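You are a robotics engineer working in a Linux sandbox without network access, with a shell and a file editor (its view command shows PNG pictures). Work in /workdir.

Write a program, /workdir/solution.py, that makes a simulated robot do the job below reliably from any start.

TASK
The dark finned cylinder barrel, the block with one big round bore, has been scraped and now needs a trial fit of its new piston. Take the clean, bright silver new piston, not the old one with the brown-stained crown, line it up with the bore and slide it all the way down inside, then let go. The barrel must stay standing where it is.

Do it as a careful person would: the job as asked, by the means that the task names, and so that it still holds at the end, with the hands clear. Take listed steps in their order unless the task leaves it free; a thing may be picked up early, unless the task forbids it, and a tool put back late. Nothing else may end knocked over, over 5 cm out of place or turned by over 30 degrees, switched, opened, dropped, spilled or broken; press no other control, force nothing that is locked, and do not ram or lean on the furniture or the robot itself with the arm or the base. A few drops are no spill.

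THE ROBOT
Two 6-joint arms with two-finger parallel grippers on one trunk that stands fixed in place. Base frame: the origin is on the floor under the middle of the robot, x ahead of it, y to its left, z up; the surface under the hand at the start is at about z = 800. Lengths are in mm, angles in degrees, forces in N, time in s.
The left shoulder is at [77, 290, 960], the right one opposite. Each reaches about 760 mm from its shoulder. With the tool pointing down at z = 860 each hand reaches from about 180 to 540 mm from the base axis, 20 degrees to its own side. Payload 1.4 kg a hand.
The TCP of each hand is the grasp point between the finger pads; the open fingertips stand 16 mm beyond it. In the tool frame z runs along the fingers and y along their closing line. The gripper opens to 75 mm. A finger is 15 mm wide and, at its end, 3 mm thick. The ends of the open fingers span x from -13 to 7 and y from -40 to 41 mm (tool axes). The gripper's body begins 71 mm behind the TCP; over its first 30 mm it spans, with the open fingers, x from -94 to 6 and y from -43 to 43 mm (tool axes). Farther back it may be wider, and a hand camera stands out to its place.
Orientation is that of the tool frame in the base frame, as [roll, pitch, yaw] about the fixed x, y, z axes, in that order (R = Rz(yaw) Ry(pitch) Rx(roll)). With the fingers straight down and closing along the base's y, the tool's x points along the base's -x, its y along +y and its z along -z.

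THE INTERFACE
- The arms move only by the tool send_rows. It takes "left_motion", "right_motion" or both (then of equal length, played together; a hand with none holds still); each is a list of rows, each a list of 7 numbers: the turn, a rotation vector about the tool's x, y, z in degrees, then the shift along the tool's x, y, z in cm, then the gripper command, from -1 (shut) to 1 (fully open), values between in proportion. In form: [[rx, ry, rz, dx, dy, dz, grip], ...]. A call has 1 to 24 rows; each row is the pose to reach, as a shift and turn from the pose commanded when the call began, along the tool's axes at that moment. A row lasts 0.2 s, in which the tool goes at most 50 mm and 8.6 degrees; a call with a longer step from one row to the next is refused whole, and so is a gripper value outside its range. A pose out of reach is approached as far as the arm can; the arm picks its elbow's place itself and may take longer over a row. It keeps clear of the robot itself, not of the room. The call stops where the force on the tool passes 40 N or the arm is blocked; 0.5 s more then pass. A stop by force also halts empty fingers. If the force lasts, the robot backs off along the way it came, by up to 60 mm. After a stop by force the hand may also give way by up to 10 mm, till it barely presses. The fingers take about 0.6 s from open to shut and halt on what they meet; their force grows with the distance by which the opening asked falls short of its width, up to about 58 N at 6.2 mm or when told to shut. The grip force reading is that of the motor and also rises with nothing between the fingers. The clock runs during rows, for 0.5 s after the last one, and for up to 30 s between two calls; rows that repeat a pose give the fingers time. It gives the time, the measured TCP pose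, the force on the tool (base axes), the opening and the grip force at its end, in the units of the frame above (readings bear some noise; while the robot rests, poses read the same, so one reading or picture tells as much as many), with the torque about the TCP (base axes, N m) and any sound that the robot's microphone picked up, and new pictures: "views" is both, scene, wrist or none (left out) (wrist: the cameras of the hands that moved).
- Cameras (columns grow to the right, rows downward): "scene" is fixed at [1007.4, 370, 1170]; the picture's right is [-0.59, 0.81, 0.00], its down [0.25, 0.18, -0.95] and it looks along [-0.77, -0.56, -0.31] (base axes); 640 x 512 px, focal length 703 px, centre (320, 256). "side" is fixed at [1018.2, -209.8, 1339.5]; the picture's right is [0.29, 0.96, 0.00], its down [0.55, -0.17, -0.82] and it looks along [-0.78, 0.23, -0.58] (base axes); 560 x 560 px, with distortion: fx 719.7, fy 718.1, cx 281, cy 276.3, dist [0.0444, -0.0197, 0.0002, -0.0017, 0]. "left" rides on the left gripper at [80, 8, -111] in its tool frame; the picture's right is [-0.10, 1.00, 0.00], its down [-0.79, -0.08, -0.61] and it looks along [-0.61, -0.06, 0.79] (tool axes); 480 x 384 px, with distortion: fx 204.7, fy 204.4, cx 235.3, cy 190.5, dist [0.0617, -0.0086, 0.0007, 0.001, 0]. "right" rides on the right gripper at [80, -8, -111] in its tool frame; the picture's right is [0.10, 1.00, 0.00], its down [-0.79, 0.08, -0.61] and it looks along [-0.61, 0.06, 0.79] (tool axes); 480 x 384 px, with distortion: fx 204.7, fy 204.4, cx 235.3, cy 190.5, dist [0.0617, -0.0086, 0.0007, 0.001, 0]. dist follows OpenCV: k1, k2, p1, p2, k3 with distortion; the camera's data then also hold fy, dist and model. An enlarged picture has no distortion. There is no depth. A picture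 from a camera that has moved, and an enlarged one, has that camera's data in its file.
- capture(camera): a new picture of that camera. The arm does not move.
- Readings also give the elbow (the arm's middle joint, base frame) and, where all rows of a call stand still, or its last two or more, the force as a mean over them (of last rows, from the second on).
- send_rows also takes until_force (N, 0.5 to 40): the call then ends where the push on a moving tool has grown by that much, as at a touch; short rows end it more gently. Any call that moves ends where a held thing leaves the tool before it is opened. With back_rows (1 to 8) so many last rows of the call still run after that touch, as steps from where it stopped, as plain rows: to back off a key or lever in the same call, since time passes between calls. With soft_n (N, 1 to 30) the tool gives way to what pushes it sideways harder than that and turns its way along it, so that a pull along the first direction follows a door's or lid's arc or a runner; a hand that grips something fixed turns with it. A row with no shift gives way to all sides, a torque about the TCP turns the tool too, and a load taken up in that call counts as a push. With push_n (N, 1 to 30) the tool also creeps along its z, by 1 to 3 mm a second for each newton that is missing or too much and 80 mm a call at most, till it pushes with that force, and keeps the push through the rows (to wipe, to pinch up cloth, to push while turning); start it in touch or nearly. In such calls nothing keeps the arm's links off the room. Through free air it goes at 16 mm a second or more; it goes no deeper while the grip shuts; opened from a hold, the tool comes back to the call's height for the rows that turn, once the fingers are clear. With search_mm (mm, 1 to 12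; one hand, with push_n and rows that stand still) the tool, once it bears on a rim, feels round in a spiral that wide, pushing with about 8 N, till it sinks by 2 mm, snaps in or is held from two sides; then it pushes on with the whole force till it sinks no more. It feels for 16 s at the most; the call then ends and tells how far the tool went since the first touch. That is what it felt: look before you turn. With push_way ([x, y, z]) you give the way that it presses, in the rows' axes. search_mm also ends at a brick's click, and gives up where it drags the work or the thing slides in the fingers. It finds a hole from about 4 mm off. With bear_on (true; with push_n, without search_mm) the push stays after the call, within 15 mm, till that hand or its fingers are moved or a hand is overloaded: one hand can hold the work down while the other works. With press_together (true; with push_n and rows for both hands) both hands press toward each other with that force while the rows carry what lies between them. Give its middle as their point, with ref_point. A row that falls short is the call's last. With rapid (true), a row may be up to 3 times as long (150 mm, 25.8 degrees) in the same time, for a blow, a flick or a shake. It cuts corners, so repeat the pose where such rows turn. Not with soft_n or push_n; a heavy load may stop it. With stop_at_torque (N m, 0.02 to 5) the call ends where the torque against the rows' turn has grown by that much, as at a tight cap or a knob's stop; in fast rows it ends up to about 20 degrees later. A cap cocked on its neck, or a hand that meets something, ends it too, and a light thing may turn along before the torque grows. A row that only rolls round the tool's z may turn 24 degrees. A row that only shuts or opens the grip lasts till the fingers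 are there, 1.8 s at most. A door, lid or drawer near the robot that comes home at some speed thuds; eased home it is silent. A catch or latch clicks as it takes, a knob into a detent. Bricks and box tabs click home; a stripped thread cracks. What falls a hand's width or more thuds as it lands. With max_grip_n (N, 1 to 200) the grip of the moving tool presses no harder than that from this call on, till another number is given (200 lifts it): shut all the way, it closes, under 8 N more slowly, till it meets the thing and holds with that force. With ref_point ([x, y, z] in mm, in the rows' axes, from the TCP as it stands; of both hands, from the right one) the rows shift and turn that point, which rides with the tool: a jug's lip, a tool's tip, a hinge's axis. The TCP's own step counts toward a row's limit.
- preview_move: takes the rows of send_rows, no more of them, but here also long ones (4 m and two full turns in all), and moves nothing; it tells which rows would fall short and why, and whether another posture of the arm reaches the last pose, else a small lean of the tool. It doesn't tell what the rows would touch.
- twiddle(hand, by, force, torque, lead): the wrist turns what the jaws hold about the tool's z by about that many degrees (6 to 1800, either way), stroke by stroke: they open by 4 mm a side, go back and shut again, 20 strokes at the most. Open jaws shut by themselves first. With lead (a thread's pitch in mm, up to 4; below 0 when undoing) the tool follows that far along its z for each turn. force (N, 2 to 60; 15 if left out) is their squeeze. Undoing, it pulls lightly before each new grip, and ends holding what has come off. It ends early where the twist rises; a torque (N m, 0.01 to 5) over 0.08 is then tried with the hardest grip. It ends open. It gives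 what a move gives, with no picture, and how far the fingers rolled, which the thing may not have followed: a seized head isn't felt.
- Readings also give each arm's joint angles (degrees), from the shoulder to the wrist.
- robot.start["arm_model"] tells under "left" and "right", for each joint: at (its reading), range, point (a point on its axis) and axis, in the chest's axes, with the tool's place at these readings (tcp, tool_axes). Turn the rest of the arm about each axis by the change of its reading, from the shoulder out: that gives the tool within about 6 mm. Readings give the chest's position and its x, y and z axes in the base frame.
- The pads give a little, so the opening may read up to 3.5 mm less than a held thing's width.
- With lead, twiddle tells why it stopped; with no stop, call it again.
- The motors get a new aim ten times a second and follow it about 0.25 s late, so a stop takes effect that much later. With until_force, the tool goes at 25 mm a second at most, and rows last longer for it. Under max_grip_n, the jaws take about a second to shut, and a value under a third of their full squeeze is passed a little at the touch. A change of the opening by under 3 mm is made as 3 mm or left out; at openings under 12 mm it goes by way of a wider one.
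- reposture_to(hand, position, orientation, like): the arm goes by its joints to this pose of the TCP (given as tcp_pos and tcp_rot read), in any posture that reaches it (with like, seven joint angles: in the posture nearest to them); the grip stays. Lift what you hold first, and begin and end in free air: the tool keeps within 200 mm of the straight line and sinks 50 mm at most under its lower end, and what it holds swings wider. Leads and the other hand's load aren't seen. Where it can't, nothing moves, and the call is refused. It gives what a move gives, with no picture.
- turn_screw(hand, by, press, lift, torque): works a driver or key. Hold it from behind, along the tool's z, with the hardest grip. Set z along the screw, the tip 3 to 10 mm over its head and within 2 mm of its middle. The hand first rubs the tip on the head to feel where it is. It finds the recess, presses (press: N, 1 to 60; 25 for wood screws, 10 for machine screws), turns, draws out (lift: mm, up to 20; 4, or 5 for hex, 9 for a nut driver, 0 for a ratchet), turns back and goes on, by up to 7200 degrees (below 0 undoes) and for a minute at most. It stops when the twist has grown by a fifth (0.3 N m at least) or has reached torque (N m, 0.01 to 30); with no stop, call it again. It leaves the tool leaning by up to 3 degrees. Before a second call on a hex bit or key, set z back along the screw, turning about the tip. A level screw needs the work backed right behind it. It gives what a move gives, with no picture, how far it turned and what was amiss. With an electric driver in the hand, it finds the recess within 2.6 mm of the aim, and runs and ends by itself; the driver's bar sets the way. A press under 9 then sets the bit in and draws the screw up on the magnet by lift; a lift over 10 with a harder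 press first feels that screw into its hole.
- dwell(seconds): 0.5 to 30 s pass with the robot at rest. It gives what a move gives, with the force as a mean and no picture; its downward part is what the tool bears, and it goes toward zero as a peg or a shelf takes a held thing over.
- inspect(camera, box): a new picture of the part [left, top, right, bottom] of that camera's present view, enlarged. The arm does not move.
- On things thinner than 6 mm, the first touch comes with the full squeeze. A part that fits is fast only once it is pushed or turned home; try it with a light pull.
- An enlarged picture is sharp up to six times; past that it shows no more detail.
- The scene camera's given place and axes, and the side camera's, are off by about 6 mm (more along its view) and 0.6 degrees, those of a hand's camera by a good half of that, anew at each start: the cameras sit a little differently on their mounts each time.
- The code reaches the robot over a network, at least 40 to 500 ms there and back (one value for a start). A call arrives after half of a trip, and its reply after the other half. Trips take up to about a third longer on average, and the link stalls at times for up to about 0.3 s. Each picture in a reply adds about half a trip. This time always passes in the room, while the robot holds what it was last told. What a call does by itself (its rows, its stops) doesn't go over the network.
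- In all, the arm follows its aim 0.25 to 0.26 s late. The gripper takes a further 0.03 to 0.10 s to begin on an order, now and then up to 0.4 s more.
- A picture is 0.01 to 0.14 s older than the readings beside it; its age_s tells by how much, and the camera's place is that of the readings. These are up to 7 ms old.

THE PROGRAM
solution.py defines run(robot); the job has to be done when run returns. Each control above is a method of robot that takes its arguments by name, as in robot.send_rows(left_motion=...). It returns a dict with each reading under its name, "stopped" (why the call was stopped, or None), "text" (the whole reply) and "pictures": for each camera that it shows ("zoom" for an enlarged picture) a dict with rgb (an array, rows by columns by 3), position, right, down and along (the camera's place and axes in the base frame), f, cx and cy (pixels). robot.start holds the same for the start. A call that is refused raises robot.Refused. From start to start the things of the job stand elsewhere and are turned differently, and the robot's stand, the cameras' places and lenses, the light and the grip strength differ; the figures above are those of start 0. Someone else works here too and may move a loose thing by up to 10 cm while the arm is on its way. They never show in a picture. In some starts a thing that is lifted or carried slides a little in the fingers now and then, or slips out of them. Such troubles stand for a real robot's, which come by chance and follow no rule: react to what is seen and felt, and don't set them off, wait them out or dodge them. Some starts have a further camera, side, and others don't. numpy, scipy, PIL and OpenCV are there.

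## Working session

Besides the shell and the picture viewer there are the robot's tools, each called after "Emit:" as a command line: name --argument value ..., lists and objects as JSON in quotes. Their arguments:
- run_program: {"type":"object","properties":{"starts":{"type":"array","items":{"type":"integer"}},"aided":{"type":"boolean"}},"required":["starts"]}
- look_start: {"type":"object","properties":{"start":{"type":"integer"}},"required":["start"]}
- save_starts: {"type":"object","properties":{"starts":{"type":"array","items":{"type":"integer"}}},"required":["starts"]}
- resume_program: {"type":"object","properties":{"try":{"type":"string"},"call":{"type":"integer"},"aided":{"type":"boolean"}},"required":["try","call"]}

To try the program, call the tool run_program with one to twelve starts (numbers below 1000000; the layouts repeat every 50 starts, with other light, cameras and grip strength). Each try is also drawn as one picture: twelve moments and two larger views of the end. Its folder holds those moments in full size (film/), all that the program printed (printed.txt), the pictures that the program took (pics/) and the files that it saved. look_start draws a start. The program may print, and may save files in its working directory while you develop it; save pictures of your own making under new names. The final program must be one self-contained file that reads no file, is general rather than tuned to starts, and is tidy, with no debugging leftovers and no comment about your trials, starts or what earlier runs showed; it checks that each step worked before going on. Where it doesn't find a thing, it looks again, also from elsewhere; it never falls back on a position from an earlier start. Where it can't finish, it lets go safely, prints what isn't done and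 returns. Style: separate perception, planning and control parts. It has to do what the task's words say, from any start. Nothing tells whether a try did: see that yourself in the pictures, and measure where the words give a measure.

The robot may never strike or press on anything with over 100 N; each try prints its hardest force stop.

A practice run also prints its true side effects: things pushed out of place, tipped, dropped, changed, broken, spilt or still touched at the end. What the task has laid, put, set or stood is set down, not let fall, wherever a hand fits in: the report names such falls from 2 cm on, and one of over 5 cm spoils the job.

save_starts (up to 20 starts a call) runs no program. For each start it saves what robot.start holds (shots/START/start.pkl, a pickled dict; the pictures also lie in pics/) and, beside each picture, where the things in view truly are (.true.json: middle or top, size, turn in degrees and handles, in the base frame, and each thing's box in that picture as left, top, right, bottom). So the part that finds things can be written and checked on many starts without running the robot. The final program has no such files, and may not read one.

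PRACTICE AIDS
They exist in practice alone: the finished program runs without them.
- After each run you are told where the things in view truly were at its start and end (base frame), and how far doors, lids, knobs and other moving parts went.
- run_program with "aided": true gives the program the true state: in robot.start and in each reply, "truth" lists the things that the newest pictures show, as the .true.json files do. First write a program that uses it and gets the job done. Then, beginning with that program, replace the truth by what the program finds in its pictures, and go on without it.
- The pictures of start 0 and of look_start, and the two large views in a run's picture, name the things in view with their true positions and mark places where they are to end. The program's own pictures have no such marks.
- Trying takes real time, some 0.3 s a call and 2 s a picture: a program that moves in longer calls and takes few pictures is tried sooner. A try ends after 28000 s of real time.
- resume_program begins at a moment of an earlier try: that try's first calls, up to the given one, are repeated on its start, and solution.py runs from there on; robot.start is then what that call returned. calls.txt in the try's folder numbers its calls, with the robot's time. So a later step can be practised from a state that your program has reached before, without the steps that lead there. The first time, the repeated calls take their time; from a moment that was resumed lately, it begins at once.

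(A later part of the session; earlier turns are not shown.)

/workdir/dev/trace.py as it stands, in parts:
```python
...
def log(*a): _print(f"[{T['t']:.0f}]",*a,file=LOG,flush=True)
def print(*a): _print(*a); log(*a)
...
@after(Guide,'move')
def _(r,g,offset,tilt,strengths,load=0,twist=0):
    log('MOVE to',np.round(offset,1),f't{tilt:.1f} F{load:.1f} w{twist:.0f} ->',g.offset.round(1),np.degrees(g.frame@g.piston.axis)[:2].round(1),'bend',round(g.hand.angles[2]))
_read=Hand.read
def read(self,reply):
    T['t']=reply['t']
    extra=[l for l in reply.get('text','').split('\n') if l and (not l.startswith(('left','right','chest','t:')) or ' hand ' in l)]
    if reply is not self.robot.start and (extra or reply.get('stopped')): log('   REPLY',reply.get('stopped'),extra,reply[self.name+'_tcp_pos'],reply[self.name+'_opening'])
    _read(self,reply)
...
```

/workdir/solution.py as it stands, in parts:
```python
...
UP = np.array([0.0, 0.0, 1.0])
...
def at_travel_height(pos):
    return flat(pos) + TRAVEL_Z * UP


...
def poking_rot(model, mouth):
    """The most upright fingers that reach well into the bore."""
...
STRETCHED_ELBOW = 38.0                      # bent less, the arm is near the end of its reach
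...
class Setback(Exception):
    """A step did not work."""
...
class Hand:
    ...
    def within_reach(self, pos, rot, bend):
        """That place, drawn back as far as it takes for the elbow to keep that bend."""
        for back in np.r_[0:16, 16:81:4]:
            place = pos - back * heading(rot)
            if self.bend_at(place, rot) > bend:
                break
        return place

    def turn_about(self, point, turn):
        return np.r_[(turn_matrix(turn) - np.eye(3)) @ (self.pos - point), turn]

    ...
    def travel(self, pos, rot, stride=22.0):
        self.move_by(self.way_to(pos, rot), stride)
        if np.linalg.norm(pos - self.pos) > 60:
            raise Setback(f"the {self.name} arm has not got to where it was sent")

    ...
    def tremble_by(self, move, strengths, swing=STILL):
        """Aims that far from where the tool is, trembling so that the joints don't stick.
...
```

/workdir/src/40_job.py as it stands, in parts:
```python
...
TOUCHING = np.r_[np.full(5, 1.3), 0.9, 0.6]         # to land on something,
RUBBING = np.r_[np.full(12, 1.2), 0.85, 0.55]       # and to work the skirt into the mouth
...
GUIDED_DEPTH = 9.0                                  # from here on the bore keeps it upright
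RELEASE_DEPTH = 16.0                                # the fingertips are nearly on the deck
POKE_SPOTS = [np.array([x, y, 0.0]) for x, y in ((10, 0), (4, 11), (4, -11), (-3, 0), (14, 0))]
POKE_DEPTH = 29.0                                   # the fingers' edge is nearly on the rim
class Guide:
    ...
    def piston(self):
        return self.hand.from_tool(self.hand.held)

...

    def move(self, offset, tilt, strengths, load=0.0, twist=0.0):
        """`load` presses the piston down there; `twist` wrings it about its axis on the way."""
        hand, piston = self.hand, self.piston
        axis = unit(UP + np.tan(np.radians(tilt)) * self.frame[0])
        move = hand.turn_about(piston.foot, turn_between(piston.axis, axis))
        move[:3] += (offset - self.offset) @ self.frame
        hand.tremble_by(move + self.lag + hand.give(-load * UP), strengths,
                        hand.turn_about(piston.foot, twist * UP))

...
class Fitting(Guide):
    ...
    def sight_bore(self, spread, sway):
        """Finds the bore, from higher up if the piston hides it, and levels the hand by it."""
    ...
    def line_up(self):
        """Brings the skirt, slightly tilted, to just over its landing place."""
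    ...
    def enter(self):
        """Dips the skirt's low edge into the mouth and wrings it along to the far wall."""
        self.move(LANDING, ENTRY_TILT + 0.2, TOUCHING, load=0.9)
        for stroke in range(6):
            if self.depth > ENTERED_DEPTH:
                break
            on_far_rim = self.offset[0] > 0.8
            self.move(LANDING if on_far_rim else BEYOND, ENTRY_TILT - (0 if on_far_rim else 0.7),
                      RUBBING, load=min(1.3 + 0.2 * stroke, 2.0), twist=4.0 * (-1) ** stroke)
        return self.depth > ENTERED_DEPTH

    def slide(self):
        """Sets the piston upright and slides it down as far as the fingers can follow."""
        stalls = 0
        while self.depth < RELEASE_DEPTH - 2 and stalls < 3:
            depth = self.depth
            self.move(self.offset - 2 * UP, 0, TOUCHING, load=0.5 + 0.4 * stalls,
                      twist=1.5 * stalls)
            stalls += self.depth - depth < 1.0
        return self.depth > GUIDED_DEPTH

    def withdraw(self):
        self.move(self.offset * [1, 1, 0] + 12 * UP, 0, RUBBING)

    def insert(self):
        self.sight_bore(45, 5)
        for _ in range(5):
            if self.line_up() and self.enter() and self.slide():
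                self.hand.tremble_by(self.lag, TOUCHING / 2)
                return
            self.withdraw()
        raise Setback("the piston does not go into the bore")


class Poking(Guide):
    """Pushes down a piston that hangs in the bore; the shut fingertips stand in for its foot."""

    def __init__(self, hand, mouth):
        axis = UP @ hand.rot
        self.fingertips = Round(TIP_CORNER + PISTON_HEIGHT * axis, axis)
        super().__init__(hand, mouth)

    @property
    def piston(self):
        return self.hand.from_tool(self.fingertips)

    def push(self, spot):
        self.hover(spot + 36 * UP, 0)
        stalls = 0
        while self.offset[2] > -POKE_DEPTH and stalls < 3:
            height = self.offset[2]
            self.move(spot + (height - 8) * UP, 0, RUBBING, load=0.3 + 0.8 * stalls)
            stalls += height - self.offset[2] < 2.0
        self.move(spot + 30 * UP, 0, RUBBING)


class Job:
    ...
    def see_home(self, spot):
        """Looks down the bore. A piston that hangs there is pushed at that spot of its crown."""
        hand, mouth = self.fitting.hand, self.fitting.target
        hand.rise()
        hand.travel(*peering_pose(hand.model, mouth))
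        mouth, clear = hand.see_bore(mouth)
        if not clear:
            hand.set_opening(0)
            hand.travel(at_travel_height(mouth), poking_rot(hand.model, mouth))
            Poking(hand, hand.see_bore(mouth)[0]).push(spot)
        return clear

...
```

```bash
cd /workdir && python3 dev/t25.py | tail -40; grep -n "MOVE\|held\|Setback\|opening" runs/069_start75/log.txt | tail -70 | cut -c1-170
```

```text
069_start75    grip   1.3 tilt  63 tries 3 pokes 10 False [-5.7, -6.5, -8.0, -8.8, -9.1]
066_start19    grip   4.4 tilt  60 tries 1 pokes 0 True [-12.1, -13.2, -15.2]
068_start83    grip   7.0 tilt  62 tries 1 pokes 0 True [-5.8, -7.7, -10.2, -11.6, -13.1, -13.7, -15.1]
067_start75    grip   7.2 tilt  60 tries 1 pokes 1 True [-6.9, -8.5, -9.6, -11.1, -13.0, -13.8, -15.7]
045_start16    grip   7.5 tilt  45 tries 1 pokes 0 True [-6.7, -11.2, -14.1]
045_start19    grip   8.3 tilt  59 tries 1 pokes 0 True [-9.3, -10.4, -11.7, -12.7, -13.4, -15.7]
066_start38    grip   8.9 tilt  62 tries 1 pokes 0 True [-9.1, -10.6, -11.1, -12.6, -13.4, -15.1]
067_start76    grip   9.7 tilt  58 tries 1 pokes 1 True [-8.9, -9.1, -9.1, -9.5]
067_start55    grip  13.5 tilt  60 tries 1 pokes 1 True [-9.3, -10.8, -12.4, -12.7, -14.4]
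046_start30    grip  14.1 tilt  58 tries 1 pokes 3 True [-8.8, -11.8, -13.4, -13.6, -15.2]
046_start28    grip  15.3 tilt  54 tries 1 pokes 0 True [-8.4, -10.9, -11.3, -12.0, -12.8]
045_start3     grip  15.4 tilt  46 tries 1 pokes 1 True [-5.8, -7.2, -8.3, -10.9, -13.6, -14.8]
062_start31    grip  15.8 tilt  61 tries 1 pokes 1 True [-5.2, -6.9, -8.7, -10.8, -12.1, -12.8, -14.4]
053_start47    grip  17.6 tilt  46 tries 1 pokes 1 True [-6.6, -9.2, -12.0, -14.8]
81 [ 7.5  9.3 13.6 14.9 15.9 17.7]
165:[286] MOVE to [ -1.   -0.9 -10.8] t0.0 F1.3 w3 -> [-1.  -1.4 -9.1] [-0.3  0. ] bend 91
166:[289] opening 57.0 -> 56.6 at [487.   126.1  928.45]
170:[298] opening 0 -> 0.7 at [ 450.3    90.9  1044.45]
174:[306] MOVE to [10.  0. 36.] t0.0 F0.0 w0 -> [ 8.6  1.2 34.1] [0.4 0.2] bend 41
175:[310] MOVE to [10.   0.  26.1] t0.0 F0.3 w0 -> [12.  -0.3 29.7] [-0.7  0.1] bend 45
176:[314] MOVE to [10.   0.  21.7] t0.0 F0.3 w0 -> [16.5 -0.7 29.3] [-1.9 -0.1] bend 46
177:[318] MOVE to [10.   0.  21.3] t0.0 F1.1 w0 -> [15.9 -0.1 28.9] [-1.8 -0. ] bend 46
178:[322] MOVE to [10.   0.  20.9] t0.0 F1.9 w0 -> [13.6  0.1 28.5] [-1.4 -0.1] bend 46
179:[326] MOVE to [10.  0. 30.] t0.0 F0.0 w0 -> [10.9  0.8 31.3] [-0.3 -0.1] bend 44
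183:[332] opening 0 -> 0.7 at [ 448.9    88.1  1036.65]
186:[341] MOVE to [ 4. 11. 36.] t0.0 F0.0 w0 -> [ 4.4 11.2 33. ] [ 0.6 -0.2] bend 46
187:[345] MOVE to [ 4. 11. 25.] t0.0 F0.3 w0 -> [ 7.6 11.3 29.8] [-1.1 -0. ] bend 50
188:[349] MOVE to [ 4.  11.  21.8] t0.0 F0.3 w0 -> [ 5.5  9.9 29.8] [-0.9  0. ] bend 51
189:[353] MOVE to [ 4.  11.  21.8] t0.0 F1.1 w0 -> [ 7.7 10.3 29.6] [-1.6 -0. ] bend 51
190:[357] MOVE to [ 4.  11.  21.6] t0.0 F1.9 w0 -> [10.3 10.2 28.9] [-2.   0.1] bend 51
191:[360] MOVE to [ 4. 11. 30.] t0.0 F0.0 w0 -> [ 4.3 11.  33.7] [-0.5  0. ] bend 49
195:[366] opening 0 -> 0.7 at [ 447.1    89.1  1041.55]
198:[376] MOVE to [  4. -11.  36.] t0.0 F0.0 w0 -> [  4.5 -12.   33.8] [ 0.3 -0. ] bend 45
199:[380] MOVE to [  4.  -11.   25.8] t0.0 F0.3 w0 -> [  5.8 -11.3  29.9] [-0.7  0.1] bend 49
200:[383] MOVE to [  4.  -11.   21.9] t0.0 F0.3 w0 -> [  7.7 -11.8  29.7] [-1.3  0. ] bend 50
201:[387] MOVE to [  4.  -11.   21.7] t0.0 F1.1 w0 -> [  5.9 -11.1  29.4] [-0.9  0. ] bend 50
202:[391] MOVE to [  4.  -11.   21.4] t0.0 F1.9 w0 -> [  6.1 -12.   28.9] [-0.9  0.1] bend 50
203:[395] MOVE to [  4. -11.  30.] t0.0 F0.0 w0 -> [  4.4 -11.7  30.6] [-0.   0.1] bend 48
207:[401] opening 0 -> 0.7 at [ 449.5    87.4  1037.95]
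210:[410] MOVE to [-3.  0. 36.] t0.0 F0.0 w0 -> [-1.9  1.8 30.2] [ 0.6 -0.1] bend 51
211:[414] MOVE to [-3.   0.  22.2] t0.0 F0.3 w0 -> [ 1.2  0.2 29.9] [-1.4 -0.1] bend 55
212:[418] MOVE to [-3.   0.  21.9] t0.0 F1.1 w0 -> [ 2.3 -0.8 29.5] [-1.7 -0.1] bend 55
213:[422] MOVE to [-3.   0.  21.5] t0.0 F1.9 w0 -> [ 2.6 -1.  29.1] [-1.6 -0. ] bend 55
214:[426] MOVE to [-3.  0. 30.] t0.0 F0.0 w0 -> [-3.9 -0.2 30.4] [-0. -0.] bend 54
218:[432] opening 0 -> 0.7 at [ 449.3    89.2  1037.55]
222:[439] MOVE to [14.  0. 36.] t0.0 F0.0 w0 -> [14.1  5.1 29.9] [ 0.2 -0.2] bend 41
223:[443] MOVE to [14.   0.  21.9] t0.0 F0.3 w0 -> [17.3  0.3 29.4] [-1.3  0. ] bend 44
224:[447] MOVE to [14.   0.  21.4] t0.0 F1.1 w0 -> [20.3  0.5 28.6] [-1.9 -0. ] bend 44
225:[451] MOVE to [14.   0.  20.6] t0.0 F1.9 w0 -> [20.3  1.7 28.4] [-2.  0.] bend 45
226:[454] MOVE to [14.  0. 30.] t0.0 F0.0 w0 -> [13.5  0.8 31.7] [ 0.1 -0.2] bend 41
230:[461] opening 0 -> 0.7 at [ 449.4    87.5  1035.75]
234:[468] MOVE to [10.  0. 36.] t0.0 F0.0 w0 -> [ 8.8 -4.6 40.2] [-0.6  0.4] bend 46
235:[472] MOVE to [10.   0.  32.2] t0.0 F0.3 w0 -> [11.6 -1.9 36.9] [-0.4  0.1] bend 44
236:[476] MOVE to [10.   0.  28.9] t0.0 F0.3 w0 -> [10.2 -1.4 30.2] [-0.1  0.1] bend 46
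237:[480] MOVE to [10.   0.  22.2] t0.0 F0.3 w0 -> [13.7 -2.5 29.4] [-1.2  0.1] bend 48
238:[484] MOVE to [10.   0.  21.4] t0.0 F1.1 w0 -> [14.3 -2.  29. ] [-1.3  0.1] bend 48
239:[488] MOVE to [10.  0. 21.] t0.0 F1.9 w0 -> [17.9 -2.5 29. ] [-2.   0.2] bend 48
240:[492] MOVE to [10.  0. 30.] t0.0 F0.0 w0 -> [10.7 -1.8 30.1] [-0.2  0.2] bend 46
244:[497] opening 0 -> 0.7 at [ 447.8    86.6  1038.85]
248:[504] MOVE to [ 4. 11. 36.] t0.0 F0.0 w0 -> [ 6.8 12.  29.9] [ 0.1 -0.3] bend 47
249:[508] MOVE to [ 4.  11.  21.9] t0.0 F0.3 w0 -> [ 6.8 11.7 29.4] [-1.1 -0.1] bend 51
250:[512] MOVE to [ 4.  11.  21.4] t0.0 F1.1 w0 -> [ 9.6 11.  28.9] [-1.4 -0. ] bend 50
251:[516] MOVE to [ 4.  11.  20.9] t0.0 F1.9 w0 -> [ 8.  11.9 28.6] [-1.2 -0. ] bend 51
252:[520] MOVE to [ 4. 11. 30.] t0.0 F0.0 w0 -> [ 3.1 11.6 29.9] [ 0.2 -0. ] bend 49
256:[525] opening 0 -> 0.7 at [ 447.6    88.6  1038.75]
259:[534] MOVE to [  4. -11.  36.] t0.0 F0.0 w0 -> [  3.2 -12.1  35.2] [0.4 0.1] bend 46
260:[538] MOVE to [  4.  -11.   27.2] t0.0 F0.3 w0 -> [  4.4 -11.1  29.9] [-0.3  0.1] bend 50
261:[542] MOVE to [  4.  -11.   21.9] t0.0 F0.3 w0 -> [  4.9 -11.5  29.8] [-0.8  0. ] bend 51
262:[546] MOVE to [  4.  -11.   21.8] t0.0 F1.1 w0 -> [  8.4 -12.1  29.8] [-1.7 -0. ] bend 51
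263:[550] MOVE to [  4.  -11.   21.8] t0.0 F1.9 w0 -> [  5.4 -11.3  28.9] [-0.8 -0. ] bend 51
264:[554] MOVE to [  4. -11.  30.] t0.0 F0.0 w0 -> [  3.9 -11.4  34.6] [-0.3  0.1] bend 49
268:[560] opening 0 -> 0.7 at [ 449.2    87.7  1040.05]
271:[569] MOVE to [-3.  0. 36.] t0.0 F0.0 w0 -> [-1.7  0.6 39.3] [-0.3  0.2] bend 51
272:[573] MOVE to [-3.   0.  31.3] t0.0 F0.3 w0 -> [-4.1  0.8 32.5] [0.3 0.1] bend 53
273:[577] MOVE to [-3.   0.  24.5] t0.0 F0.3 w0 -> [-2.5  1.  30.5] [-0.7 -0.1] bend 55
274:[581] MOVE to [-3.   0.  22.5] t0.0 F1.1 w0 -> [-3.8  0.  30.2] [-0.2 -0.1] bend 55
275:[585] MOVE to [-3.   0.  22.2] t0.0 F1.9 w0 -> [-3.8 -0.4 29.9] [-0.1  0.1] bend 54
276:[589] MOVE to [-3.  0. 30.] t0.0 F0.0 w0 -> [-2.9  0.4 34.9] [-0.3 -0.1] bend 52
280:[595] opening 0 -> 0.7 at [ 448.1    87.4  1037.75]
284:[602] MOVE to [14.  0. 36.] t0.0 F0.0 w0 -> [14.3  1.1 30.1] [ 0.5 -0. ] bend 39
285:[606] MOVE to [14.   0.  22.1] t0.0 F0.3 w0 -> [20.7 -0.2 28.6] [-1.9  0.1] bend 44
286:[609] MOVE to [14.   0.  20.6] t0.0 F1.1 w0 -> [20.3  0.7 27.9] [-2.   0.1] bend 45
287:[613] MOVE to [14.   0.  19.9] t0.0 F1.9 w0 -> [23.7 -0.2 27.5] [-2.9 -0. ] bend 46
288:[617] MOVE to [14.  0. 30.] t0.0 F0.0 w0 -> [15.3  1.5 29.1] [-0.3 -0.1] bend 42
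291:[626] opening 75.0 -> 74.8 at [ 247.   -421.1  1019.75]
```

```bash
cd /workdir && grep -h "MOVE to \[.* 12\. *\] t0.0 F0.0" runs/0[3-9]*/log.txt | cut -c1-140 | tail -40; cp -r src old/src_v5
```

```text
[185] MOVE to [10.  0. 12.] t0.0 F0.0 w0 -> [11.7 -0.5 16.6] [-0.5 -0.3] bend 73
[210] MOVE to [ 2.  -1.4 12. ] t0.0 F0.0 w0 -> [ 2.2 -1.3  9.2] [0.2 0.2] bend 76
[247] MOVE to [ 0.7 -0.1 12. ] t0.0 F0.0 w0 -> [-1.   0.4  8.4] [ 0.5 -0.2] bend 83
[326] MOVE to [ 1.   1.4 12. ] t0.0 F0.0 w0 -> [ 0.1  1.9 -6.1] [ 1.2 -0.1] bend 80
```

```bash
cd /workdir && grep -l "MOVE to \[.* 12\. *\] t0.0 F0.0" runs/0[3-9]*/log.txt; grep "MOVE\|held\|follow" runs/069_start75/log.txt | sed -n 8,80p | cut -c1-150
```

```text
runs/046_start30/log.txt
runs/069_start75/log.txt
runs/075_start75/log.txt
[174]   held True [ 7.1 -0.2 10.1] [-47.2  -0.1] q0.62 open 48.7
[178] MOVE to [-3.  0. 30.] t3.0 F0.0 w0 -> [-4.   0.5 31.1] [3.  0.1] bend 68
[178]   held True [ 6.9 -0.1 10.7] [-47.5  -0.1] q0.53 open 48.7
[183] MOVE to [-3.  0. 17.] t3.0 F0.0 w0 -> [-3.9  0.3 18.2] [3. 0.] bend 71
[183]   held True [ 6.9 -0.  10.6] [-47.5  -0. ] q0.55 open 48.7
[183]   follow#35 [491.3 132.  888.2] [-0.  0.] q0.76 moved [-1.   0.7  0.2]
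[189] MOVE to [-3.  0.  9.] t3.0 F0.0 w0 -> [-4.2 -0.1  8.3] [ 3.1 -0.2] bend 73
[189]   held True [ 7.  -0.  10.5] [-47.4  -0. ] q0.56 open 48.7
[189]   follow#38 [491.6 132.  888. ] [-0.  0.] q0.67 moved [ 0.2 -0.  -0.2]
[195] MOVE to [-3.  0.  0.] t3.2 F0.9 w0 -> [-4.4 -0.5 -1.1] [3.5 0. ] bend 73
[199] MOVE to [2.5 0.  0. ] t2.3 F1.3 w4 -> [-0.4 -1.3 -3.2] [2.9 0.3] bend 73
[201] MOVE to [-0.4 -1.3 -5.2] t0.0 F0.5 w0 -> [ 1.4 -1.2 -2.7] [-0.6 -0. ] bend 80
[204] MOVE to [ 1.4 -1.2 -4.7] t0.0 F0.9 w2 -> [ 1.5 -1.3 -3.2] [-0.2 -0.1] bend 79
[206] MOVE to [ 1.5 -1.3 -5.2] t0.0 F1.3 w3 -> [ 2.  -1.4 -4. ] [-0.   0.3] bend 78
[210] MOVE to [ 2.  -1.4 12. ] t0.0 F0.0 w0 -> [ 2.2 -1.3  9.2] [0.2 0.2] bend 76
[213] MOVE to [-3.  0. 30.] t3.0 F0.0 w0 -> [-1.8  0.3 31.9] [2.8 0.1] bend 68
[213]   held True [ 6.7 -0.1 10.8] [-49.6   0. ] q0.57 open 48.6
[220] MOVE to [-3.  0. 17.] t3.0 F0.0 w0 -> [-3.4  0.1 12.6] [3.4 0.1] bend 78
[220]   held True [ 6.8 -0.1 10.7] [-49.6  -0. ] q0.58 open 48.6
[220]   follow#44 [492.8 130.7 888.8] [-0.  0.] q0.69 moved [ 0.6 -0.8  0.8]
[226] MOVE to [-3.  0.  9.] t3.0 F0.0 w0 -> [-3.4 -0.6  9.5] [ 3.  -0.1] bend 79
[226]   held True [ 6.8 -0.  10.6] [-49.5   0.1] q0.57 open 48.6
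[226]   follow#47 [492.5 131.  888.5] [-0.  0.] q0.68 moved [-0.3  0.3 -0.2]
[232] MOVE to [-3.  0.  0.] t3.2 F0.9 w0 -> [-4.  -0.8 -0.8] [3.5 0.1] bend 80
[236] MOVE to [2.5 0.  0. ] t2.3 F1.3 w4 -> [-1.1 -0.2 -2.7] [3.1 0.2] bend 80
[238] MOVE to [-1.1 -0.2 -4.7] t0.0 F0.5 w0 -> [ 0.3  0.3 -2.3] [-0.4  0.1] bend 86
[241] MOVE to [ 0.3  0.3 -4.3] t0.0 F0.9 w2 -> [ 0.1 -0.  -2.2] [-0.1  0. ] bend 85
[243] MOVE to [ 0.1 -0.  -4.2] t0.0 F1.3 w3 -> [ 0.7 -0.1 -3. ] [-0.1  0.1] bend 85
[247] MOVE to [ 0.7 -0.1 12. ] t0.0 F0.0 w0 -> [-1.   0.4  8.4] [ 0.5 -0.2] bend 83
[250] MOVE to [-3.  0. 30.] t3.0 F0.0 w0 -> [-4.6  0.2 28.3] [ 3.4 -0. ] bend 76
[250]   held True [ 6.6 -0.1 10.6] [-51.1   0. ] q0.56 open 48.6
[257] MOVE to [-3.  0. 17.] t3.0 F0.0 w0 -> [-1.5  0.7 18.1] [2.8 0. ] bend 83
[257]   held True [ 6.6 -0.  10.6] [-51.1   0.1] q0.50 open 48.6
[257]   follow#53 [492.3 131.1 888.1] [-0.  0.] q0.72 moved [-0.3  0.2  0.1]
[264] MOVE to [-3.  0.  9.] t3.0 F0.0 w0 -> [-3.1  0.  10.4] [2.9 0. ] bend 84
[264]   held True [ 6.6 -0.1 10.5] [-51.1   0.1] q0.50 open 48.6
[264]   follow#56 [491.7 131.8 888.2] [-0.  0.] q0.67 moved [-0.5  0.8  0.1]
[269] MOVE to [-3.  0.  0.] t3.2 F0.9 w0 -> [-4.2 -0.9 -1. ] [3.2 0.1] bend 86
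[273] MOVE to [2.5 0.  0. ] t2.3 F1.3 w4 -> [-1.1 -1.5 -4.3] [3.1 0.3] bend 85
[276] MOVE to [-1.1 -1.5 -6.3] t0.0 F0.5 w0 -> [-0.8 -1.6 -5.7] [-0.1  0.1] bend 90
[278] MOVE to [-0.8 -1.6 -7.7] t0.0 F0.5 w0 -> [-0.8 -0.7 -6.5] [0.  0.1] bend 90
[281] MOVE to [-0.8 -0.7 -8.5] t0.0 F0.9 w2 -> [-1.  -0.4 -8. ] [-0.2 -0.1] bend 91
[283] MOVE to [ -1.   -0.4 -10. ] t0.0 F0.9 w2 -> [-1.  -0.9 -8.8] [-0.  -0.1] bend 91
[286] MOVE to [ -1.   -0.9 -10.8] t0.0 F1.3 w3 -> [-1.  -1.4 -9.1] [-0.3  0. ] bend 91
[306] MOVE to [10.  0. 36.] t0.0 F0.0 w0 -> [ 8.6  1.2 34.1] [0.4 0.2] bend 41
[310] MOVE to [10.   0.  26.1] t0.0 F0.3 w0 -> [12.  -0.3 29.7] [-0.7  0.1] bend 45
[314] MOVE to [10.   0.  21.7] t0.0 F0.3 w0 -> [16.5 -0.7 29.3] [-1.9 -0.1] bend 46
[318] MOVE to [10.   0.  21.3] t0.0 F1.1 w0 -> [15.9 -0.1 28.9] [-1.8 -0. ] bend 46
[322] MOVE to [10.   0.  20.9] t0.0 F1.9 w0 -> [13.6  0.1 28.5] [-1.4 -0.1] bend 46
[326] MOVE to [10.  0. 30.] t0.0 F0.0 w0 -> [10.9  0.8 31.3] [-0.3 -0.1] bend 44
[341] MOVE to [ 4. 11. 36.] t0.0 F0.0 w0 -> [ 4.4 11.2 33. ] [ 0.6 -0.2] bend 46
[345] MOVE to [ 4. 11. 25.] t0.0 F0.3 w0 -> [ 7.6 11.3 29.8] [-1.1 -0. ] bend 50
[349] MOVE to [ 4.  11.  21.8] t0.0 F0.3 w0 -> [ 5.5  9.9 29.8] [-0.9  0. ] bend 51
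[353] MOVE to [ 4.  11.  21.8] t0.0 F1.1 w0 -> [ 7.7 10.3 29.6] [-1.6 -0. ] bend 51
[357] MOVE to [ 4.  11.  21.6] t0.0 F1.9 w0 -> [10.3 10.2 28.9] [-2.   0.1] bend 51
[360] MOVE to [ 4. 11. 30.] t0.0 F0.0 w0 -> [ 4.3 11.  33.7] [-0.5  0. ] bend 49
[376] MOVE to [  4. -11.  36.] t0.0 F0.0 w0 -> [  4.5 -12.   33.8] [ 0.3 -0. ] bend 45
[380] MOVE to [  4.  -11.   25.8] t0.0 F0.3 w0 -> [  5.8 -11.3  29.9] [-0.7  0.1] bend 49
[383] MOVE to [  4.  -11.   21.9] t0.0 F0.3 w0 -> [  7.7 -11.8  29.7] [-1.3  0. ] bend 50
[387] MOVE to [  4.  -11.   21.7] t0.0 F1.1 w0 -> [  5.9 -11.1  29.4] [-0.9  0. ] bend 50
[391] MOVE to [  4.  -11.   21.4] t0.0 F1.9 w0 -> [  6.1 -12.   28.9] [-0.9  0.1] bend 50
[395] MOVE to [  4. -11.  30.] t0.0 F0.0 w0 -> [  4.4 -11.7  30.6] [-0.   0.1] bend 48
[410] MOVE to [-3.  0. 36.] t0.0 F0.0 w0 -> [-1.9  1.8 30.2] [ 0.6 -0.1] bend 51
[414] MOVE to [-3.   0.  22.2] t0.0 F0.3 w0 -> [ 1.2  0.2 29.9] [-1.4 -0.1] bend 55
[418] MOVE to [-3.   0.  21.9] t0.0 F1.1 w0 -> [ 2.3 -0.8 29.5] [-1.7 -0.1] bend 55
[422] MOVE to [-3.   0.  21.5] t0.0 F1.9 w0 -> [ 2.6 -1.  29.1] [-1.6 -0. ] bend 55
[426] MOVE to [-3.  0. 30.] t0.0 F0.0 w0 -> [-3.9 -0.2 30.4] [-0. -0.] bend 54
[439] MOVE to [14.  0. 36.] t0.0 F0.0 w0 -> [14.1  5.1 29.9] [ 0.2 -0.2] bend 41
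[443] MOVE to [14.   0.  21.9] t0.0 F0.3 w0 -> [17.3  0.3 29.4] [-1.3  0. ] bend 44
[447] MOVE to [14.   0.  21.4] t0.0 F1.1 w0 -> [20.3  0.5 28.6] [-1.9 -0. ] bend 44
[451] MOVE to [14.   0.  20.6] t0.0 F1.9 w0 -> [20.3  1.7 28.4] [-2.  0.] bend 45
[454] MOVE to [14.  0. 30.] t0.0 F0.0 w0 -> [13.5  0.8 31.7] [ 0.1 -0.2] bend 41
[468] MOVE to [10.  0. 36.] t0.0 F0.0 w0 -> [ 8.8 -4.6 40.2] [-0.6  0.4] bend 46
```

```bash
cd /workdir && python3 - <<'EOF'
import re
p='src/40_job.py'; s=open(p).read()
def rep(a,b):
    global s
    assert s.count(a)==1,(s.count(a),a)
    s=s.replace(a,b)
rep('''RELEASE_DEPTH = 16.0                                # the fingertips are nearly on the deck
''','''RELEASE_DEPTHS = (11.0, 14.0)                       # deeper, the fingertips near the deck
ROCKINGS = ((0, 0, 0), (0, 2, 0), (1.5, 0, 1.5), (0, -3, 0), (-2, 0, -3))
''')
rep('''    def move(self, offset, tilt, strengths, load=0.0, twist=0.0):
        """`load` presses the piston down there; `twist` wrings it about its axis on the way."""''',
'''    def move(self, offset, tilt, strengths, load=0.0, swing=(0, 0, 0)):
        """`load` presses the piston down there; `swing` turns it to and fro on the way."""''')
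rep('''hand.turn_about(piston.foot, twist * UP))''','''hand.turn_about(piston.foot, swing @ self.frame))''')
rep('''load=min(1.3 + 0.2 * stroke, 2.0), twist=4.0 * (-1) ** stroke)''','''load=min(1.3 + 0.2 * stroke, 2.0), swing=4 * (-1) ** stroke * UP)''')
a=s.index('    def slide(self):'); b=s.index('class Poking')
s=s[:a]+'''    def slide(self):
        """Sets the piston upright and slides it down as far as the fingers can follow.

        Where it binds it is rocked free, since a harder push would wedge it.
        """
        stalls = 0
        while self.depth < RELEASE_DEPTHS[1] and stalls < len(ROCKINGS):
            depth = self.depth
            self.move(self.offset - 2 * UP, 0, RUBBING if stalls else TOUCHING,
                      load=0.5 + 0.15 * stalls, swing=ROCKINGS[stalls])
            stalls += self.depth - depth < 1.0
        return self.depth > RELEASE_DEPTHS[0]

    def withdraw(self):
        """Says whether the piston has come out; a harder pull would lift the barrel with it."""
        for swing in ROCKINGS:
            self.move(self.offset * [1, 1, 0] + 12 * UP, 0, RUBBING, swing=swing)
            if self.depth < -2:
                return True
        return False

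    def insert(self):
        """Ends with the piston in the bore, ready to be let go."""
        self.sight_bore(45, 5)
        for _ in range(5):
            if (self.line_up() and self.enter() and self.slide()) or not self.withdraw():
                self.hand.tremble_by(self.lag, TOUCHING / 2)
                return
        raise Setback("the piston does not go into the bore")


'''+s[b:]
rep('''            hand.travel(at_travel_height(mouth), poking_rot(hand.model, mouth))
''','''            rot = poking_rot(hand.model, mouth)
            hand.travel(hand.within_reach(at_travel_height(mouth), rot, STRETCHED_ELBOW), rot)
''')
open(p,'w').write(s)
p='dev/trace.py'; s=open(p).read()
rep("load=0,twist=0):","load=0,swing=(0,0,0)):")
rep("w{twist:.0f}","w{int(np.linalg.norm(swing))}")
open(p,'w').write(s)
EOF
cat src/*.py dev/trace.py > solution.py; python3 -c "import ast;ast.parse(open('solution.py').read())"; awk 'length>100' src/*.py
```

```text
(no output)
```

Emit:
run_program --starts '[105,124,125,126,133,139,119,138,128,130,131,147]'

```text
start 105: the program ran to its end; ended at 234 s after 130 calls; force stops 0; side effects: none; picture: runs/077_start105/film.png
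truly, at the start (base frame, mm): new piston middle [716.0, -42.0, 820.0], turned -90.0 degrees; cylinder bore top [528.0, 100.0, 800.0], turned 92.0 degrees; dowel pin middle [519.0, 135.0, 888.0], turned 62.0 degrees; cylinder barrel middle [520.0, 106.0, 844.0], turned 62.0 degrees; dowel pin middle [537.0, 65.0, 888.0], turned 62.0 degrees
truly, at the end (base frame, mm): new piston middle [766.0, 23.0, 820.0], turned -92.0 degrees; cylinder bore top [528.0, 100.0, 800.0], turned 92.0 degrees; dowel pin middle [519.0, 135.0, 888.0], turned 62.0 degrees
Setback: the piston is not where it was seen.
Setback: the piston or the barrel is out of reach.
Setback: the piston or the barrel is out of reach.
Setback: the piston or the barrel is out of reach.
Setback: the piston or the barrel is out of reach.
Setback: the piston or the barrel is out of reach.
Setback: the piston or the barrel is out of reach.
Setback: the piston or the barrel is out of reach.
Setback: the piston or the barrel is out of reach.
Setback: the piston or the barrel is out of reach.
Not done: the new piston is not in the bore.

start 124: the program ran to its end; ended at 172 s after 89 calls; force stops 0; side effects: none; picture: runs/077_start124/film.png
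truly, at the start (base frame, mm): new piston middle [719.0, -67.0, 820.0], turned 18.0 degrees; cylinder bore top [643.0, 74.0, 800.0], turned -69.0 degrees; dowel pin middle [623.0, 104.0, 888.0], turned -99.0 degrees; cylinder barrel middle [652.0, 70.0, 844.0], turned -99.0 degrees; dowel pin middle [663.0, 44.0, 888.0], turned -99.0 degrees
truly, at the end (base frame, mm): new piston middle [642.0, 75.0, 820.0], turned 48.0 degrees; cylinder bore top [642.0, 75.0, 800.0], turned -68.0 degrees
Done: the new piston is down in the bore, and the hands are clear.

start 125: the program ran to its end; ended at 96 s after 52 calls; force stops 0; side effects: none; picture: runs/077_start125/film.png
truly, at the start (base frame, mm): new piston middle [718.0, -50.0, 820.0], turned -115.0 degrees; cylinder bore top [490.0, 131.0, 800.0], turned 177.0 degrees; dowel pin middle [455.0, 125.0, 888.0], turned 147.0 degrees; cylinder barrel middle [483.0, 124.0, 844.0], turned 147.0 degrees; dowel pin middle [525.0, 136.0, 888.0], turned 147.0 degrees
truly, at the end (base frame, mm): new piston middle [490.0, 131.0, 820.0], turned -92.0 degrees; cylinder bore top [490.0, 131.0, 800.0], turned 177.0 degrees; dowel pin middle [455.0, 125.0, 888.0], turned 147.0 degrees; cylinder barrel middle [483.0, 124.0, 844.0], turned 147.0 degrees; dowel pin middle [525.0, 136.0, 888.0], turned 147.0 degrees
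Done: the new piston is down in the bore, and the hands are clear.

start 126: the program ran to its end; ended at 348 s after 130 calls; force stops 0; side effects: none; picture: runs/077_start126/film.png
truly, at the start (base frame, mm): new piston middle [684.0, -51.0, 820.0], turned -45.0 degrees; cylinder bore top [630.0, 56.0, 800.0], turned 35.0 degrees; dowel pin middle [606.0, 29.0, 888.0], turned 5.0 degrees; cylinder barrel middle [631.0, 66.0, 844.0], turned 5.0 degrees; dowel pin middle [654.0, 82.0, 888.0], turned 5.0 degrees
truly, at the end (base frame, mm): new piston middle [630.0, 56.0, 820.0], turned -42.0 degrees; cylinder bore top [630.0, 56.0, 800.0], turned 35.0 degrees
Done: the new piston is down in the bore, and the hands are clear.

start 133: the program ran to its end; ended at 140 s after 67 calls; force stops 0; side effects: none; picture: runs/077_start133/film.png
truly, at the start (base frame, mm): new piston middle [721.0, -1.0, 820.0], turned -106.0 degrees; cylinder bore top [608.0, 184.0, 800.0], turned 82.0 degrees; dowel pin middle [611.0, 148.0, 888.0], turned 52.0 degrees; cylinder barrel middle [602.0, 191.0, 844.0], turned 52.0 degrees
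truly, at the end (base frame, mm): new piston middle [607.0, 183.0, 820.0], turned -97.0 degrees; cylinder bore top [607.0, 183.0, 800.0], turned 79.0 degrees; dowel pin middle [606.0, 219.0, 888.0], turned 49.0 degrees; cylinder barrel middle [601.0, 191.0, 844.0], turned 49.0 degrees
Setback: the piston is not where it was seen.
Done: the new piston is down in the bore, and the hands are clear.

start 139: the program ran to its end; ended at 187 s after 83 calls; force stops 0; side effects: none; picture: runs/077_start139/film.png
truly, at the start (base frame, mm): new piston middle [620.0, -40.0, 820.0], turned -125.0 degrees; cylinder bore top [491.0, 210.0, 800.0], turned -171.0 degrees; dowel pin middle [458.0, 197.0, 888.0], turned 159.0 degrees; cylinder barrel middle [486.0, 202.0, 844.0], turned 159.0 degrees; dowel pin middle [524.0, 223.0, 888.0], turned 159.0 degrees
truly, at the end (base frame, mm): new piston middle [491.0, 210.0, 820.0], turned -108.0 degrees; cylinder bore top [491.0, 210.0, 800.0], turned -171.0 degrees; dowel pin middle [458.0, 197.0, 888.0], turned 159.0 degrees; cylinder barrel middle [486.0, 202.0, 844.0], turned 159.0 degrees; dowel pin middle [524.0, 223.0, 888.0], turned 159.0 degrees
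Done: the new piston is down in the bore, and the hands are clear.

start 119: the program ran to its end; ended at 168 s after 95 calls; force stops 0; side effects: none; picture: runs/077_start119/film.png
truly, at the start (base frame, mm): new piston middle [621.0, -102.0, 820.0], turned 7.0 degrees; dowel pin middle [579.0, 98.0, 888.0], turned -162.0 degrees; cylinder barrel middle [598.0, 119.0, 844.0], turned -162.0 degrees; dowel pin middle [615.0, 160.0, 888.0], turned -162.0 degrees
truly, at the end (base frame, mm): new piston middle [597.0, 129.0, 820.0], turned 25.0 degrees; cylinder bore top [597.0, 129.0, 800.0], turned -132.0 degrees
Setback: the piston has slipped out of the fingers.
Setback: the piston has slipped out of the fingers.
Done: the new piston is down in the bore, and the hands are clear.

start 138: the program ran to its end; ended at 176 s after 74 calls; force stops 0; side effects: none; picture: runs/077_start138/film.png
truly, at the start (base frame, mm): new piston middle [639.0, -96.0, 820.0], turned -165.0 degrees; cylinder bore top [464.0, 128.0, 800.0], turned 59.0 degrees; dowel pin middle [452.0, 94.0, 888.0], turned 29.0 degrees; dowel pin middle [476.0, 162.0, 888.0], turned 29.0 degrees; cylinder barrel middle [461.0, 137.0, 844.0], turned 29.0 degrees
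truly, at the end (base frame, mm): new piston middle [462.0, 124.0, 820.0], turned -135.0 degrees; cylinder bore top [462.0, 124.0, 800.0], turned 57.0 degrees; dowel pin middle [474.0, 157.0, 888.0], turned 27.0 degrees; cylinder barrel middle [459.0, 133.0, 844.0], turned 27.0 degrees; dowel pin middle [449.0, 90.0, 888.0], turned 27.0 degrees
Setback: the piston is not where it was seen.
Done: the new piston is down in the bore, and the hands are clear.

start 128: the program ran to its end; ended at 98 s after 49 calls; force stops 0; side effects: none; picture: runs/077_start128/film.png
truly, at the start (base frame, mm): new piston middle [649.0, -181.0, 820.0], turned -13.0 degrees; cylinder bore top [557.0, 53.0, 800.0], turned 65.0 degrees; dowel pin middle [549.0, 18.0, 888.0], turned 35.0 degrees; dowel pin middle [565.0, 88.0, 888.0], turned 35.0 degrees; cylinder barrel middle [553.0, 62.0, 844.0], turned 35.0 degrees
truly, at the end (base frame, mm): new piston middle [557.0, 52.0, 820.0], turned 11.0 degrees; cylinder bore top [557.0, 52.0, 800.0], turned 65.0 degrees
Done: the new piston is down in the bore, and the hands are clear.

start 130: the program ran to its end; ended at 102 s after 51 calls; force stops 0; side effects: none; picture: runs/077_start130/film.png
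truly, at the start (base frame, mm): new piston middle [557.0, -222.0, 820.0], turned 160.0 degrees; dowel pin middle [642.0, -2.0, 888.0], turned 39.0 degrees; dowel pin middle [632.0, -72.0, 888.0], turned 39.0 degrees; cylinder barrel middle [632.0, -28.0, 844.0], turned 39.0 degrees
truly, at the end (base frame, mm): new piston middle [637.0, -37.0, 820.0], turned 175.0 degrees; cylinder bore top [637.0, -37.0, 800.0], turned 69.0 degrees
Done: the new piston is down in the bore, and the hands are clear.

start 131: the program ran to its end; ended at 130 s after 65 calls; force stops 0; side effects: none; picture: runs/077_start131/film.png
truly, at the start (base frame, mm): new piston middle [653.0, 30.0, 820.0], turned 77.0 degrees; cylinder bore top [549.0, 187.0, 800.0], turned 75.0 degrees; dowel pin middle [547.0, 151.0, 888.0], turned 45.0 degrees; dowel pin middle [551.0, 223.0, 888.0], turned 45.0 degrees; cylinder barrel middle [544.0, 195.0, 844.0], turned 45.0 degrees
truly, at the end (base frame, mm): new piston middle [549.0, 187.0, 820.0], turned 54.0 degrees; cylinder bore top [549.0, 187.0, 800.0], turned 75.0 degrees; dowel pin middle [551.0, 223.0, 888.0], turned 45.0 degrees; cylinder barrel middle [544.0, 195.0, 844.0], turned 45.0 degrees; dowel pin middle [547.0, 151.0, 888.0], turned 45.0 degrees
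Setback: the piston is not where it was seen.
Done: the new piston is down in the bore, and the hands are clear.

start 147: the program ran to its end; ended at 252 s after 117 calls; force stops 0; side effects: none; picture: runs/077_start147/film.png
truly, at the start (base frame, mm): new piston middle [555.0, 70.0, 820.0], turned -168.0 degrees; cylinder bore top [492.0, 226.0, 800.0], turned -88.0 degrees; dowel pin middle [483.0, 261.0, 888.0], turned -118.0 degrees; dowel pin middle [501.0, 191.0, 888.0], turned -118.0 degrees; cylinder barrel middle [500.0, 220.0, 844.0], turned -118.0 degrees; air filter box middle [684.0, 388.0, 843.0], turned -90.0 degrees
truly, at the end (base frame, mm): new piston middle [492.0, 226.0, 820.0], turned -142.0 degrees; cylinder bore top [492.0, 226.0, 800.0], turned -88.0 degrees; dowel pin middle [483.0, 261.0, 888.0], turned -118.0 degrees; cylinder barrel middle [500.0, 220.0, 844.0], turned -118.0 degrees; dowel pin middle [501.0, 191.0, 888.0], turned -118.0 degrees; large spanner middle [600.0, 575.0, 804.0], turned 144.0 degrees; pressure plate middle [634.0, 495.0, 812.0], turned -90.0 degrees; engine bracket middle [605.0, 598.0, 802.0], turned 144.0 degrees
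Setback: the piston is not where it was seen.
Setback: the piston has slid too far down in the fingers.
Done: the new piston is down in the bore, and the hands are clear.
```

```bash
cd /workdir && python3 - <<'EOF'
import pickle,numpy as np
s=pickle.load(open('shots/5/start.pkl','rb'))
m=s['arm_model']['left']
for k in m: print(k,m[k])
EOF
grep -n "PLAN\|LOCATED" runs/077_start105/log.txt | head; grep -n "Setback\|PLAN\|held" runs/077_start147/log.txt | cut -c1-200 | head -40
```

```text
at [30.45, 14.66, 0.0, 84.41, 80.98, 89.69, 30.19]
range [[-148.0, 173.0], [-88.0, 118.0], [0.0, 0.0], [2.0, 175.0], [-88.0, 88.0], [2.0, 178.0], [-118.0, 118.0]]
point [[60.0, 300.0, -40.9], [77.2, 289.8, 0.0], [77.2, 289.8, 0.0], [134.8, 256.0, 255.4], [351.5, 128.6, 276.1], [385.6, 108.6, 202.0], [351.4, 128.5, 166.8]]
axis [[0.0, 0.0, -1.0], [0.5068, 0.8621, 0.0], [0.0, 0.0, 0.0], [0.5068, 0.8621, 0.0], [0.5068, 0.8621, 0.0], [0.8621, -0.5068, -0.0008], [0.0034, 0.0043, 1.0]]
slides [False, False, False, False, False, False, False]
tcp [306.9, 128.1, 35.9]
tool_axes [[-1.0, 0.0046, 0.0034], [0.0046, 1.0, -0.0043], [-0.0034, -0.0043, -1.0]]
3:[0] LOCATED the barrel's bore [528.58  98.78 888.  ]
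5:[0] LOCATED the new piston [715.44 -43.96 838.  ]
6:[0] PLAN Plan(hand='right', tilt=60, azimuth=np.float64(21.333802716475265), cost=np.float64(37.37253725246491), relay=None, shortfall=1.5) [715.44 -43.96 838.  ] [528.58  98.78 888.  ] 1.1s
24:[37] LOCATED the barrel's bore [529.27 109.43 888.  ]
28:[37] LOCATED the new piston [764.99  21.08 838.  ]
29:[37] PLAN Plan(hand='', tilt=0.0, azimuth=0.0, cost=inf, relay=None, shortfall=1.5) [764.99  21.08 838.  ] [529.27 109.43 888.  ] 1.2s
39:[59] LOCATED the barrel's bore [529.3  109.57 888.  ]
43:[59] LOCATED the new piston [764.96  21.05 838.  ]
44:[59] PLAN Plan(hand='', tilt=0.0, azimuth=0.0, cost=inf, relay=None, shortfall=1.5) [764.96  21.05 838.  ] [529.3  109.57 888.  ] 1.1s
54:[80] LOCATED the barrel's bore [529.09 109.72 888.  ]
6:[0] PLAN Plan(hand='left', tilt=46, azimuth=np.float64(-1.6807594218158464), cost=np.float64(8.083340468780891), relay=None, shortfall=1.5) [554.77  62.1  838.  ] [493.61 222.71 888.  ] 0.3s
13:[19] Setback: the piston is not where it was seen.
33:[53] PLAN Plan(hand='left', tilt=46, azimuth=np.float64(-31.374762624640827), cost=np.float64(0.0), relay=None, shortfall=1.5) [507.6   27.08 838.  ] [494.94 226.67 888.  ] 0.2s
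51:[81]   held True [ 0.2 -0.   1.4] [-41.7   0.2] q0.59 open 48.8
54:[88]   held True [ 3.3 -0.3  4. ] [-41.7   0.4] q0.66 open 48.8
59:[92]   held True [ 6.4 -0.2  7.1] [-40.8   0.2] q0.67 open 48.5
60:[92] Setback: the piston has slid too far down in the fingers.
62:[92]   held True [ 6.4 -0.1  7.2] [-40.8   0.2] q0.67 open 48.5
66:[104]   held True [ 6.2 -0.1  7.4] [-40.9   0.2] q0.67 open 48.5
91:[154] PLAN Plan(hand='left', tilt=46, azimuth=np.float64(-31.692841270033973), cost=np.float64(0.0), relay=None, shortfall=1.5) [506.92  24.08 838.  ] [495.17 226.52 888.  ] 0.3s
112:[194]   held True [-4.9 -0.   3.8] [-41.2   0.1] q0.66 open 49.0
115:[202]   held True [-4.7 -0.2  3.5] [-41.    0.3] q0.70 open 49.0
120:[205]   held True [-4.9 -0.1  3.8] [-41.2   0.2] q0.66 open 49.0
125:[209]   held True [-4.7 -0.   3.3] [-41.1   0.2] q0.70 open 49.0
129:[213]   held True [-4.6 -0.   3.2] [-41.    0.1] q0.71 open 49.0
133:[217]   held True [-4.7 -0.   3.4] [-41.1   0.2] q0.72 open 49.0
```

View /workdir/runs/077_start105/film.png

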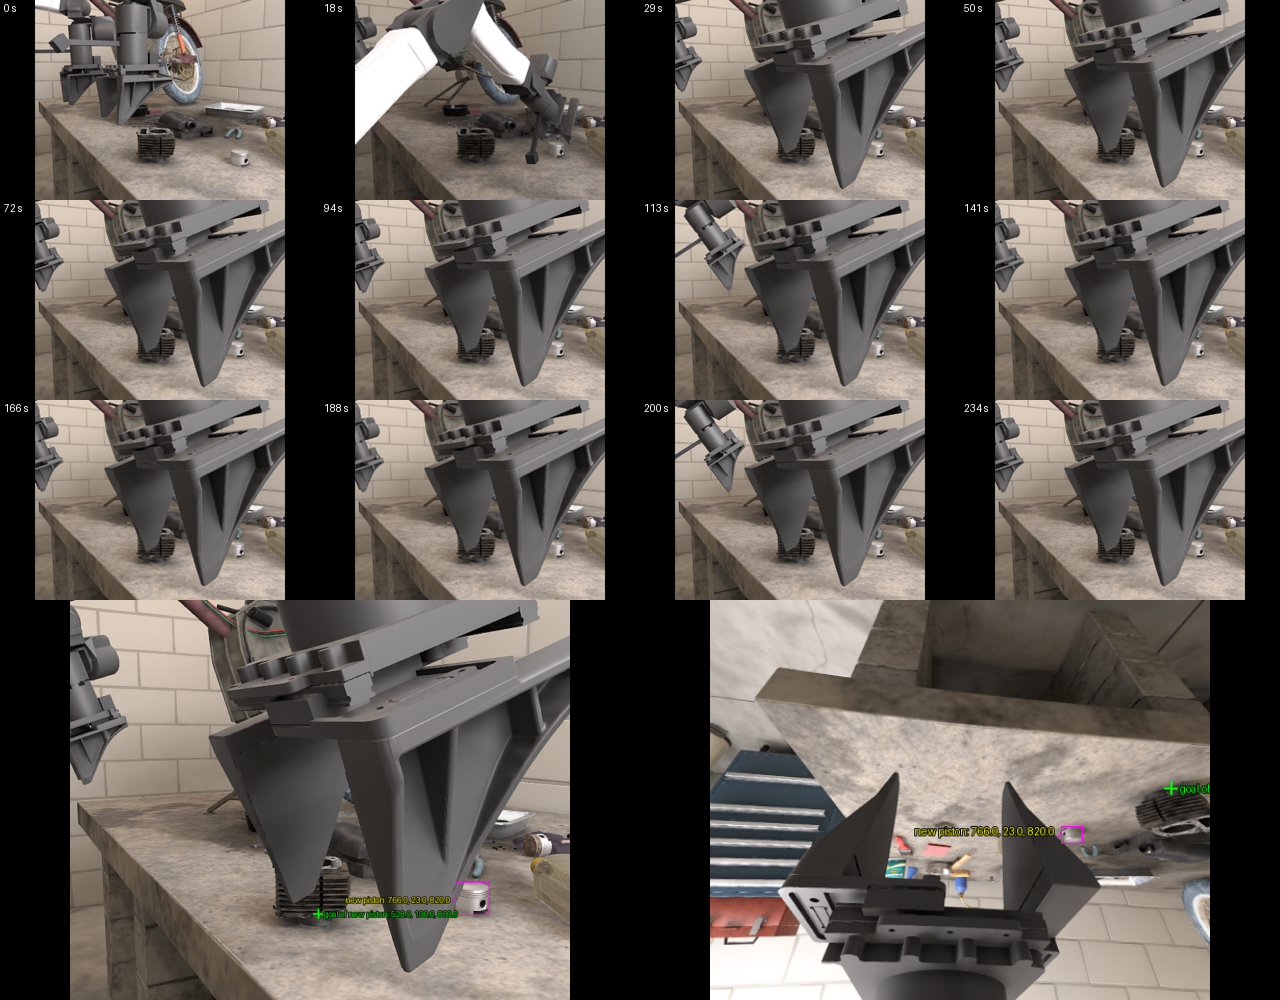

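```bash
cd /workdir && python3 - <<'EOF'
import glob,re,numpy as np
seen={}
for f in sorted(glob.glob('runs/0*/log.txt')):
    run,st=re.match(r'runs/(\d+)_start(\d+)',f).groups()
    L=open(f).read()
    pre=re.split(r'opening 0 ->',L)[0]
    P=[np.array(m.split(),float)[:2] for m in re.findall(r'LOCATED the new piston \[(.*?)\]',pre)]
    P+= [np.array(m.split(),float)[:2] for m in re.findall(r'PLAN Plan\(.*?\) \[(.*?)\]',pre)][-1:]
    if not P or int(st) in seen: continue
    seen[int(st)]=(run,P[0],P[-1])
r=lambda p:min(np.hypot(p[0]-77,p[1]-s*290) for s in(1,-1))
n=0
for st,(run,a,b) in sorted(seen.items()):
    if np.linalg.norm(a-b)>20: n+=1; print(st,run,a.round(),b.round(),(b-a).round(),round(np.linalg.norm(a-b)),'r',round(r(a)),'->',round(r(b)))
print(n,len(seen))
import json
R=[]
for k in range(50):
    for f in glob.glob(f'shots/{k}/pics/*scene.true.json')+glob.glob(f'shots/{k}/pics/*side.true.json'):
        t=json.load(open(f)); t=t if isinstance(t,list) else t.get('things',t)
        p=[x for x in t if 'new piston' in str(x.get('name',''))]
        if p: R.append((round(r(p[0]['middle'])),k)); break
print(sorted(R))
EOF
```

```text
3 045 [472.  -6.] [428. -85.] [-44. -79.] 90 r 487 -> 407
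5 051 [722. -36.] [760. -93.] [ 38. -57.] 69 r 693 -> 711
13 045 [ 482. -209.] [ 547. -243.] [ 65. -34.] 73 r 413 -> 472
15 045 [ 526. -113.] [546. -21.] [20. 92.] 94 r 482 -> 541
20 046 [ 486. -197.] [ 432. -236.] [-54. -38.] 66 r 419 -> 359
30 046 [ 556. -211.] [ 503. -198.] [-53.  12.] 54 r 486 -> 436
31 046 [648.  42.] [623.  96.] [-25.  55.] 60 r 623 -> 580
34 046 [392. -67.] [404. -91.] [ 12. -24.] 27 r 385 -> 382
35 046 [566. -35.] [623. -86.] [ 57. -51.] 77 r 552 -> 583
36 050 [480.   2.] [444. -34.] [-36. -36.] 51 r 495 -> 448
46 050 [591.   6.] [595. -48.] [  4. -54.] 54 r 587 -> 571
83 067 [722.   3.] [774.  81.] [52. 79.] 94 r 706 -> 728
105 077 [715. -44.] [765.  21.] [50. 65.] 82 r 684 -> 739
131 077 [652.  25.] [678. 118.] [27. 93.] 97 r 633 -> 625
133 077 [718.   0.] [691.  82.] [-27.  82.] 86 r 703 -> 648
138 077 [633. -95.] [703. -27.] [70. 68.] 98 r 589 -> 679
147 077 [555.  62.] [508.  27.] [-47. -35.] 59 r 529 -> 505
17 68Traceback (most recent call last):
  File "<stdin>", line 22, in <module>
KeyError: 'middle'
```

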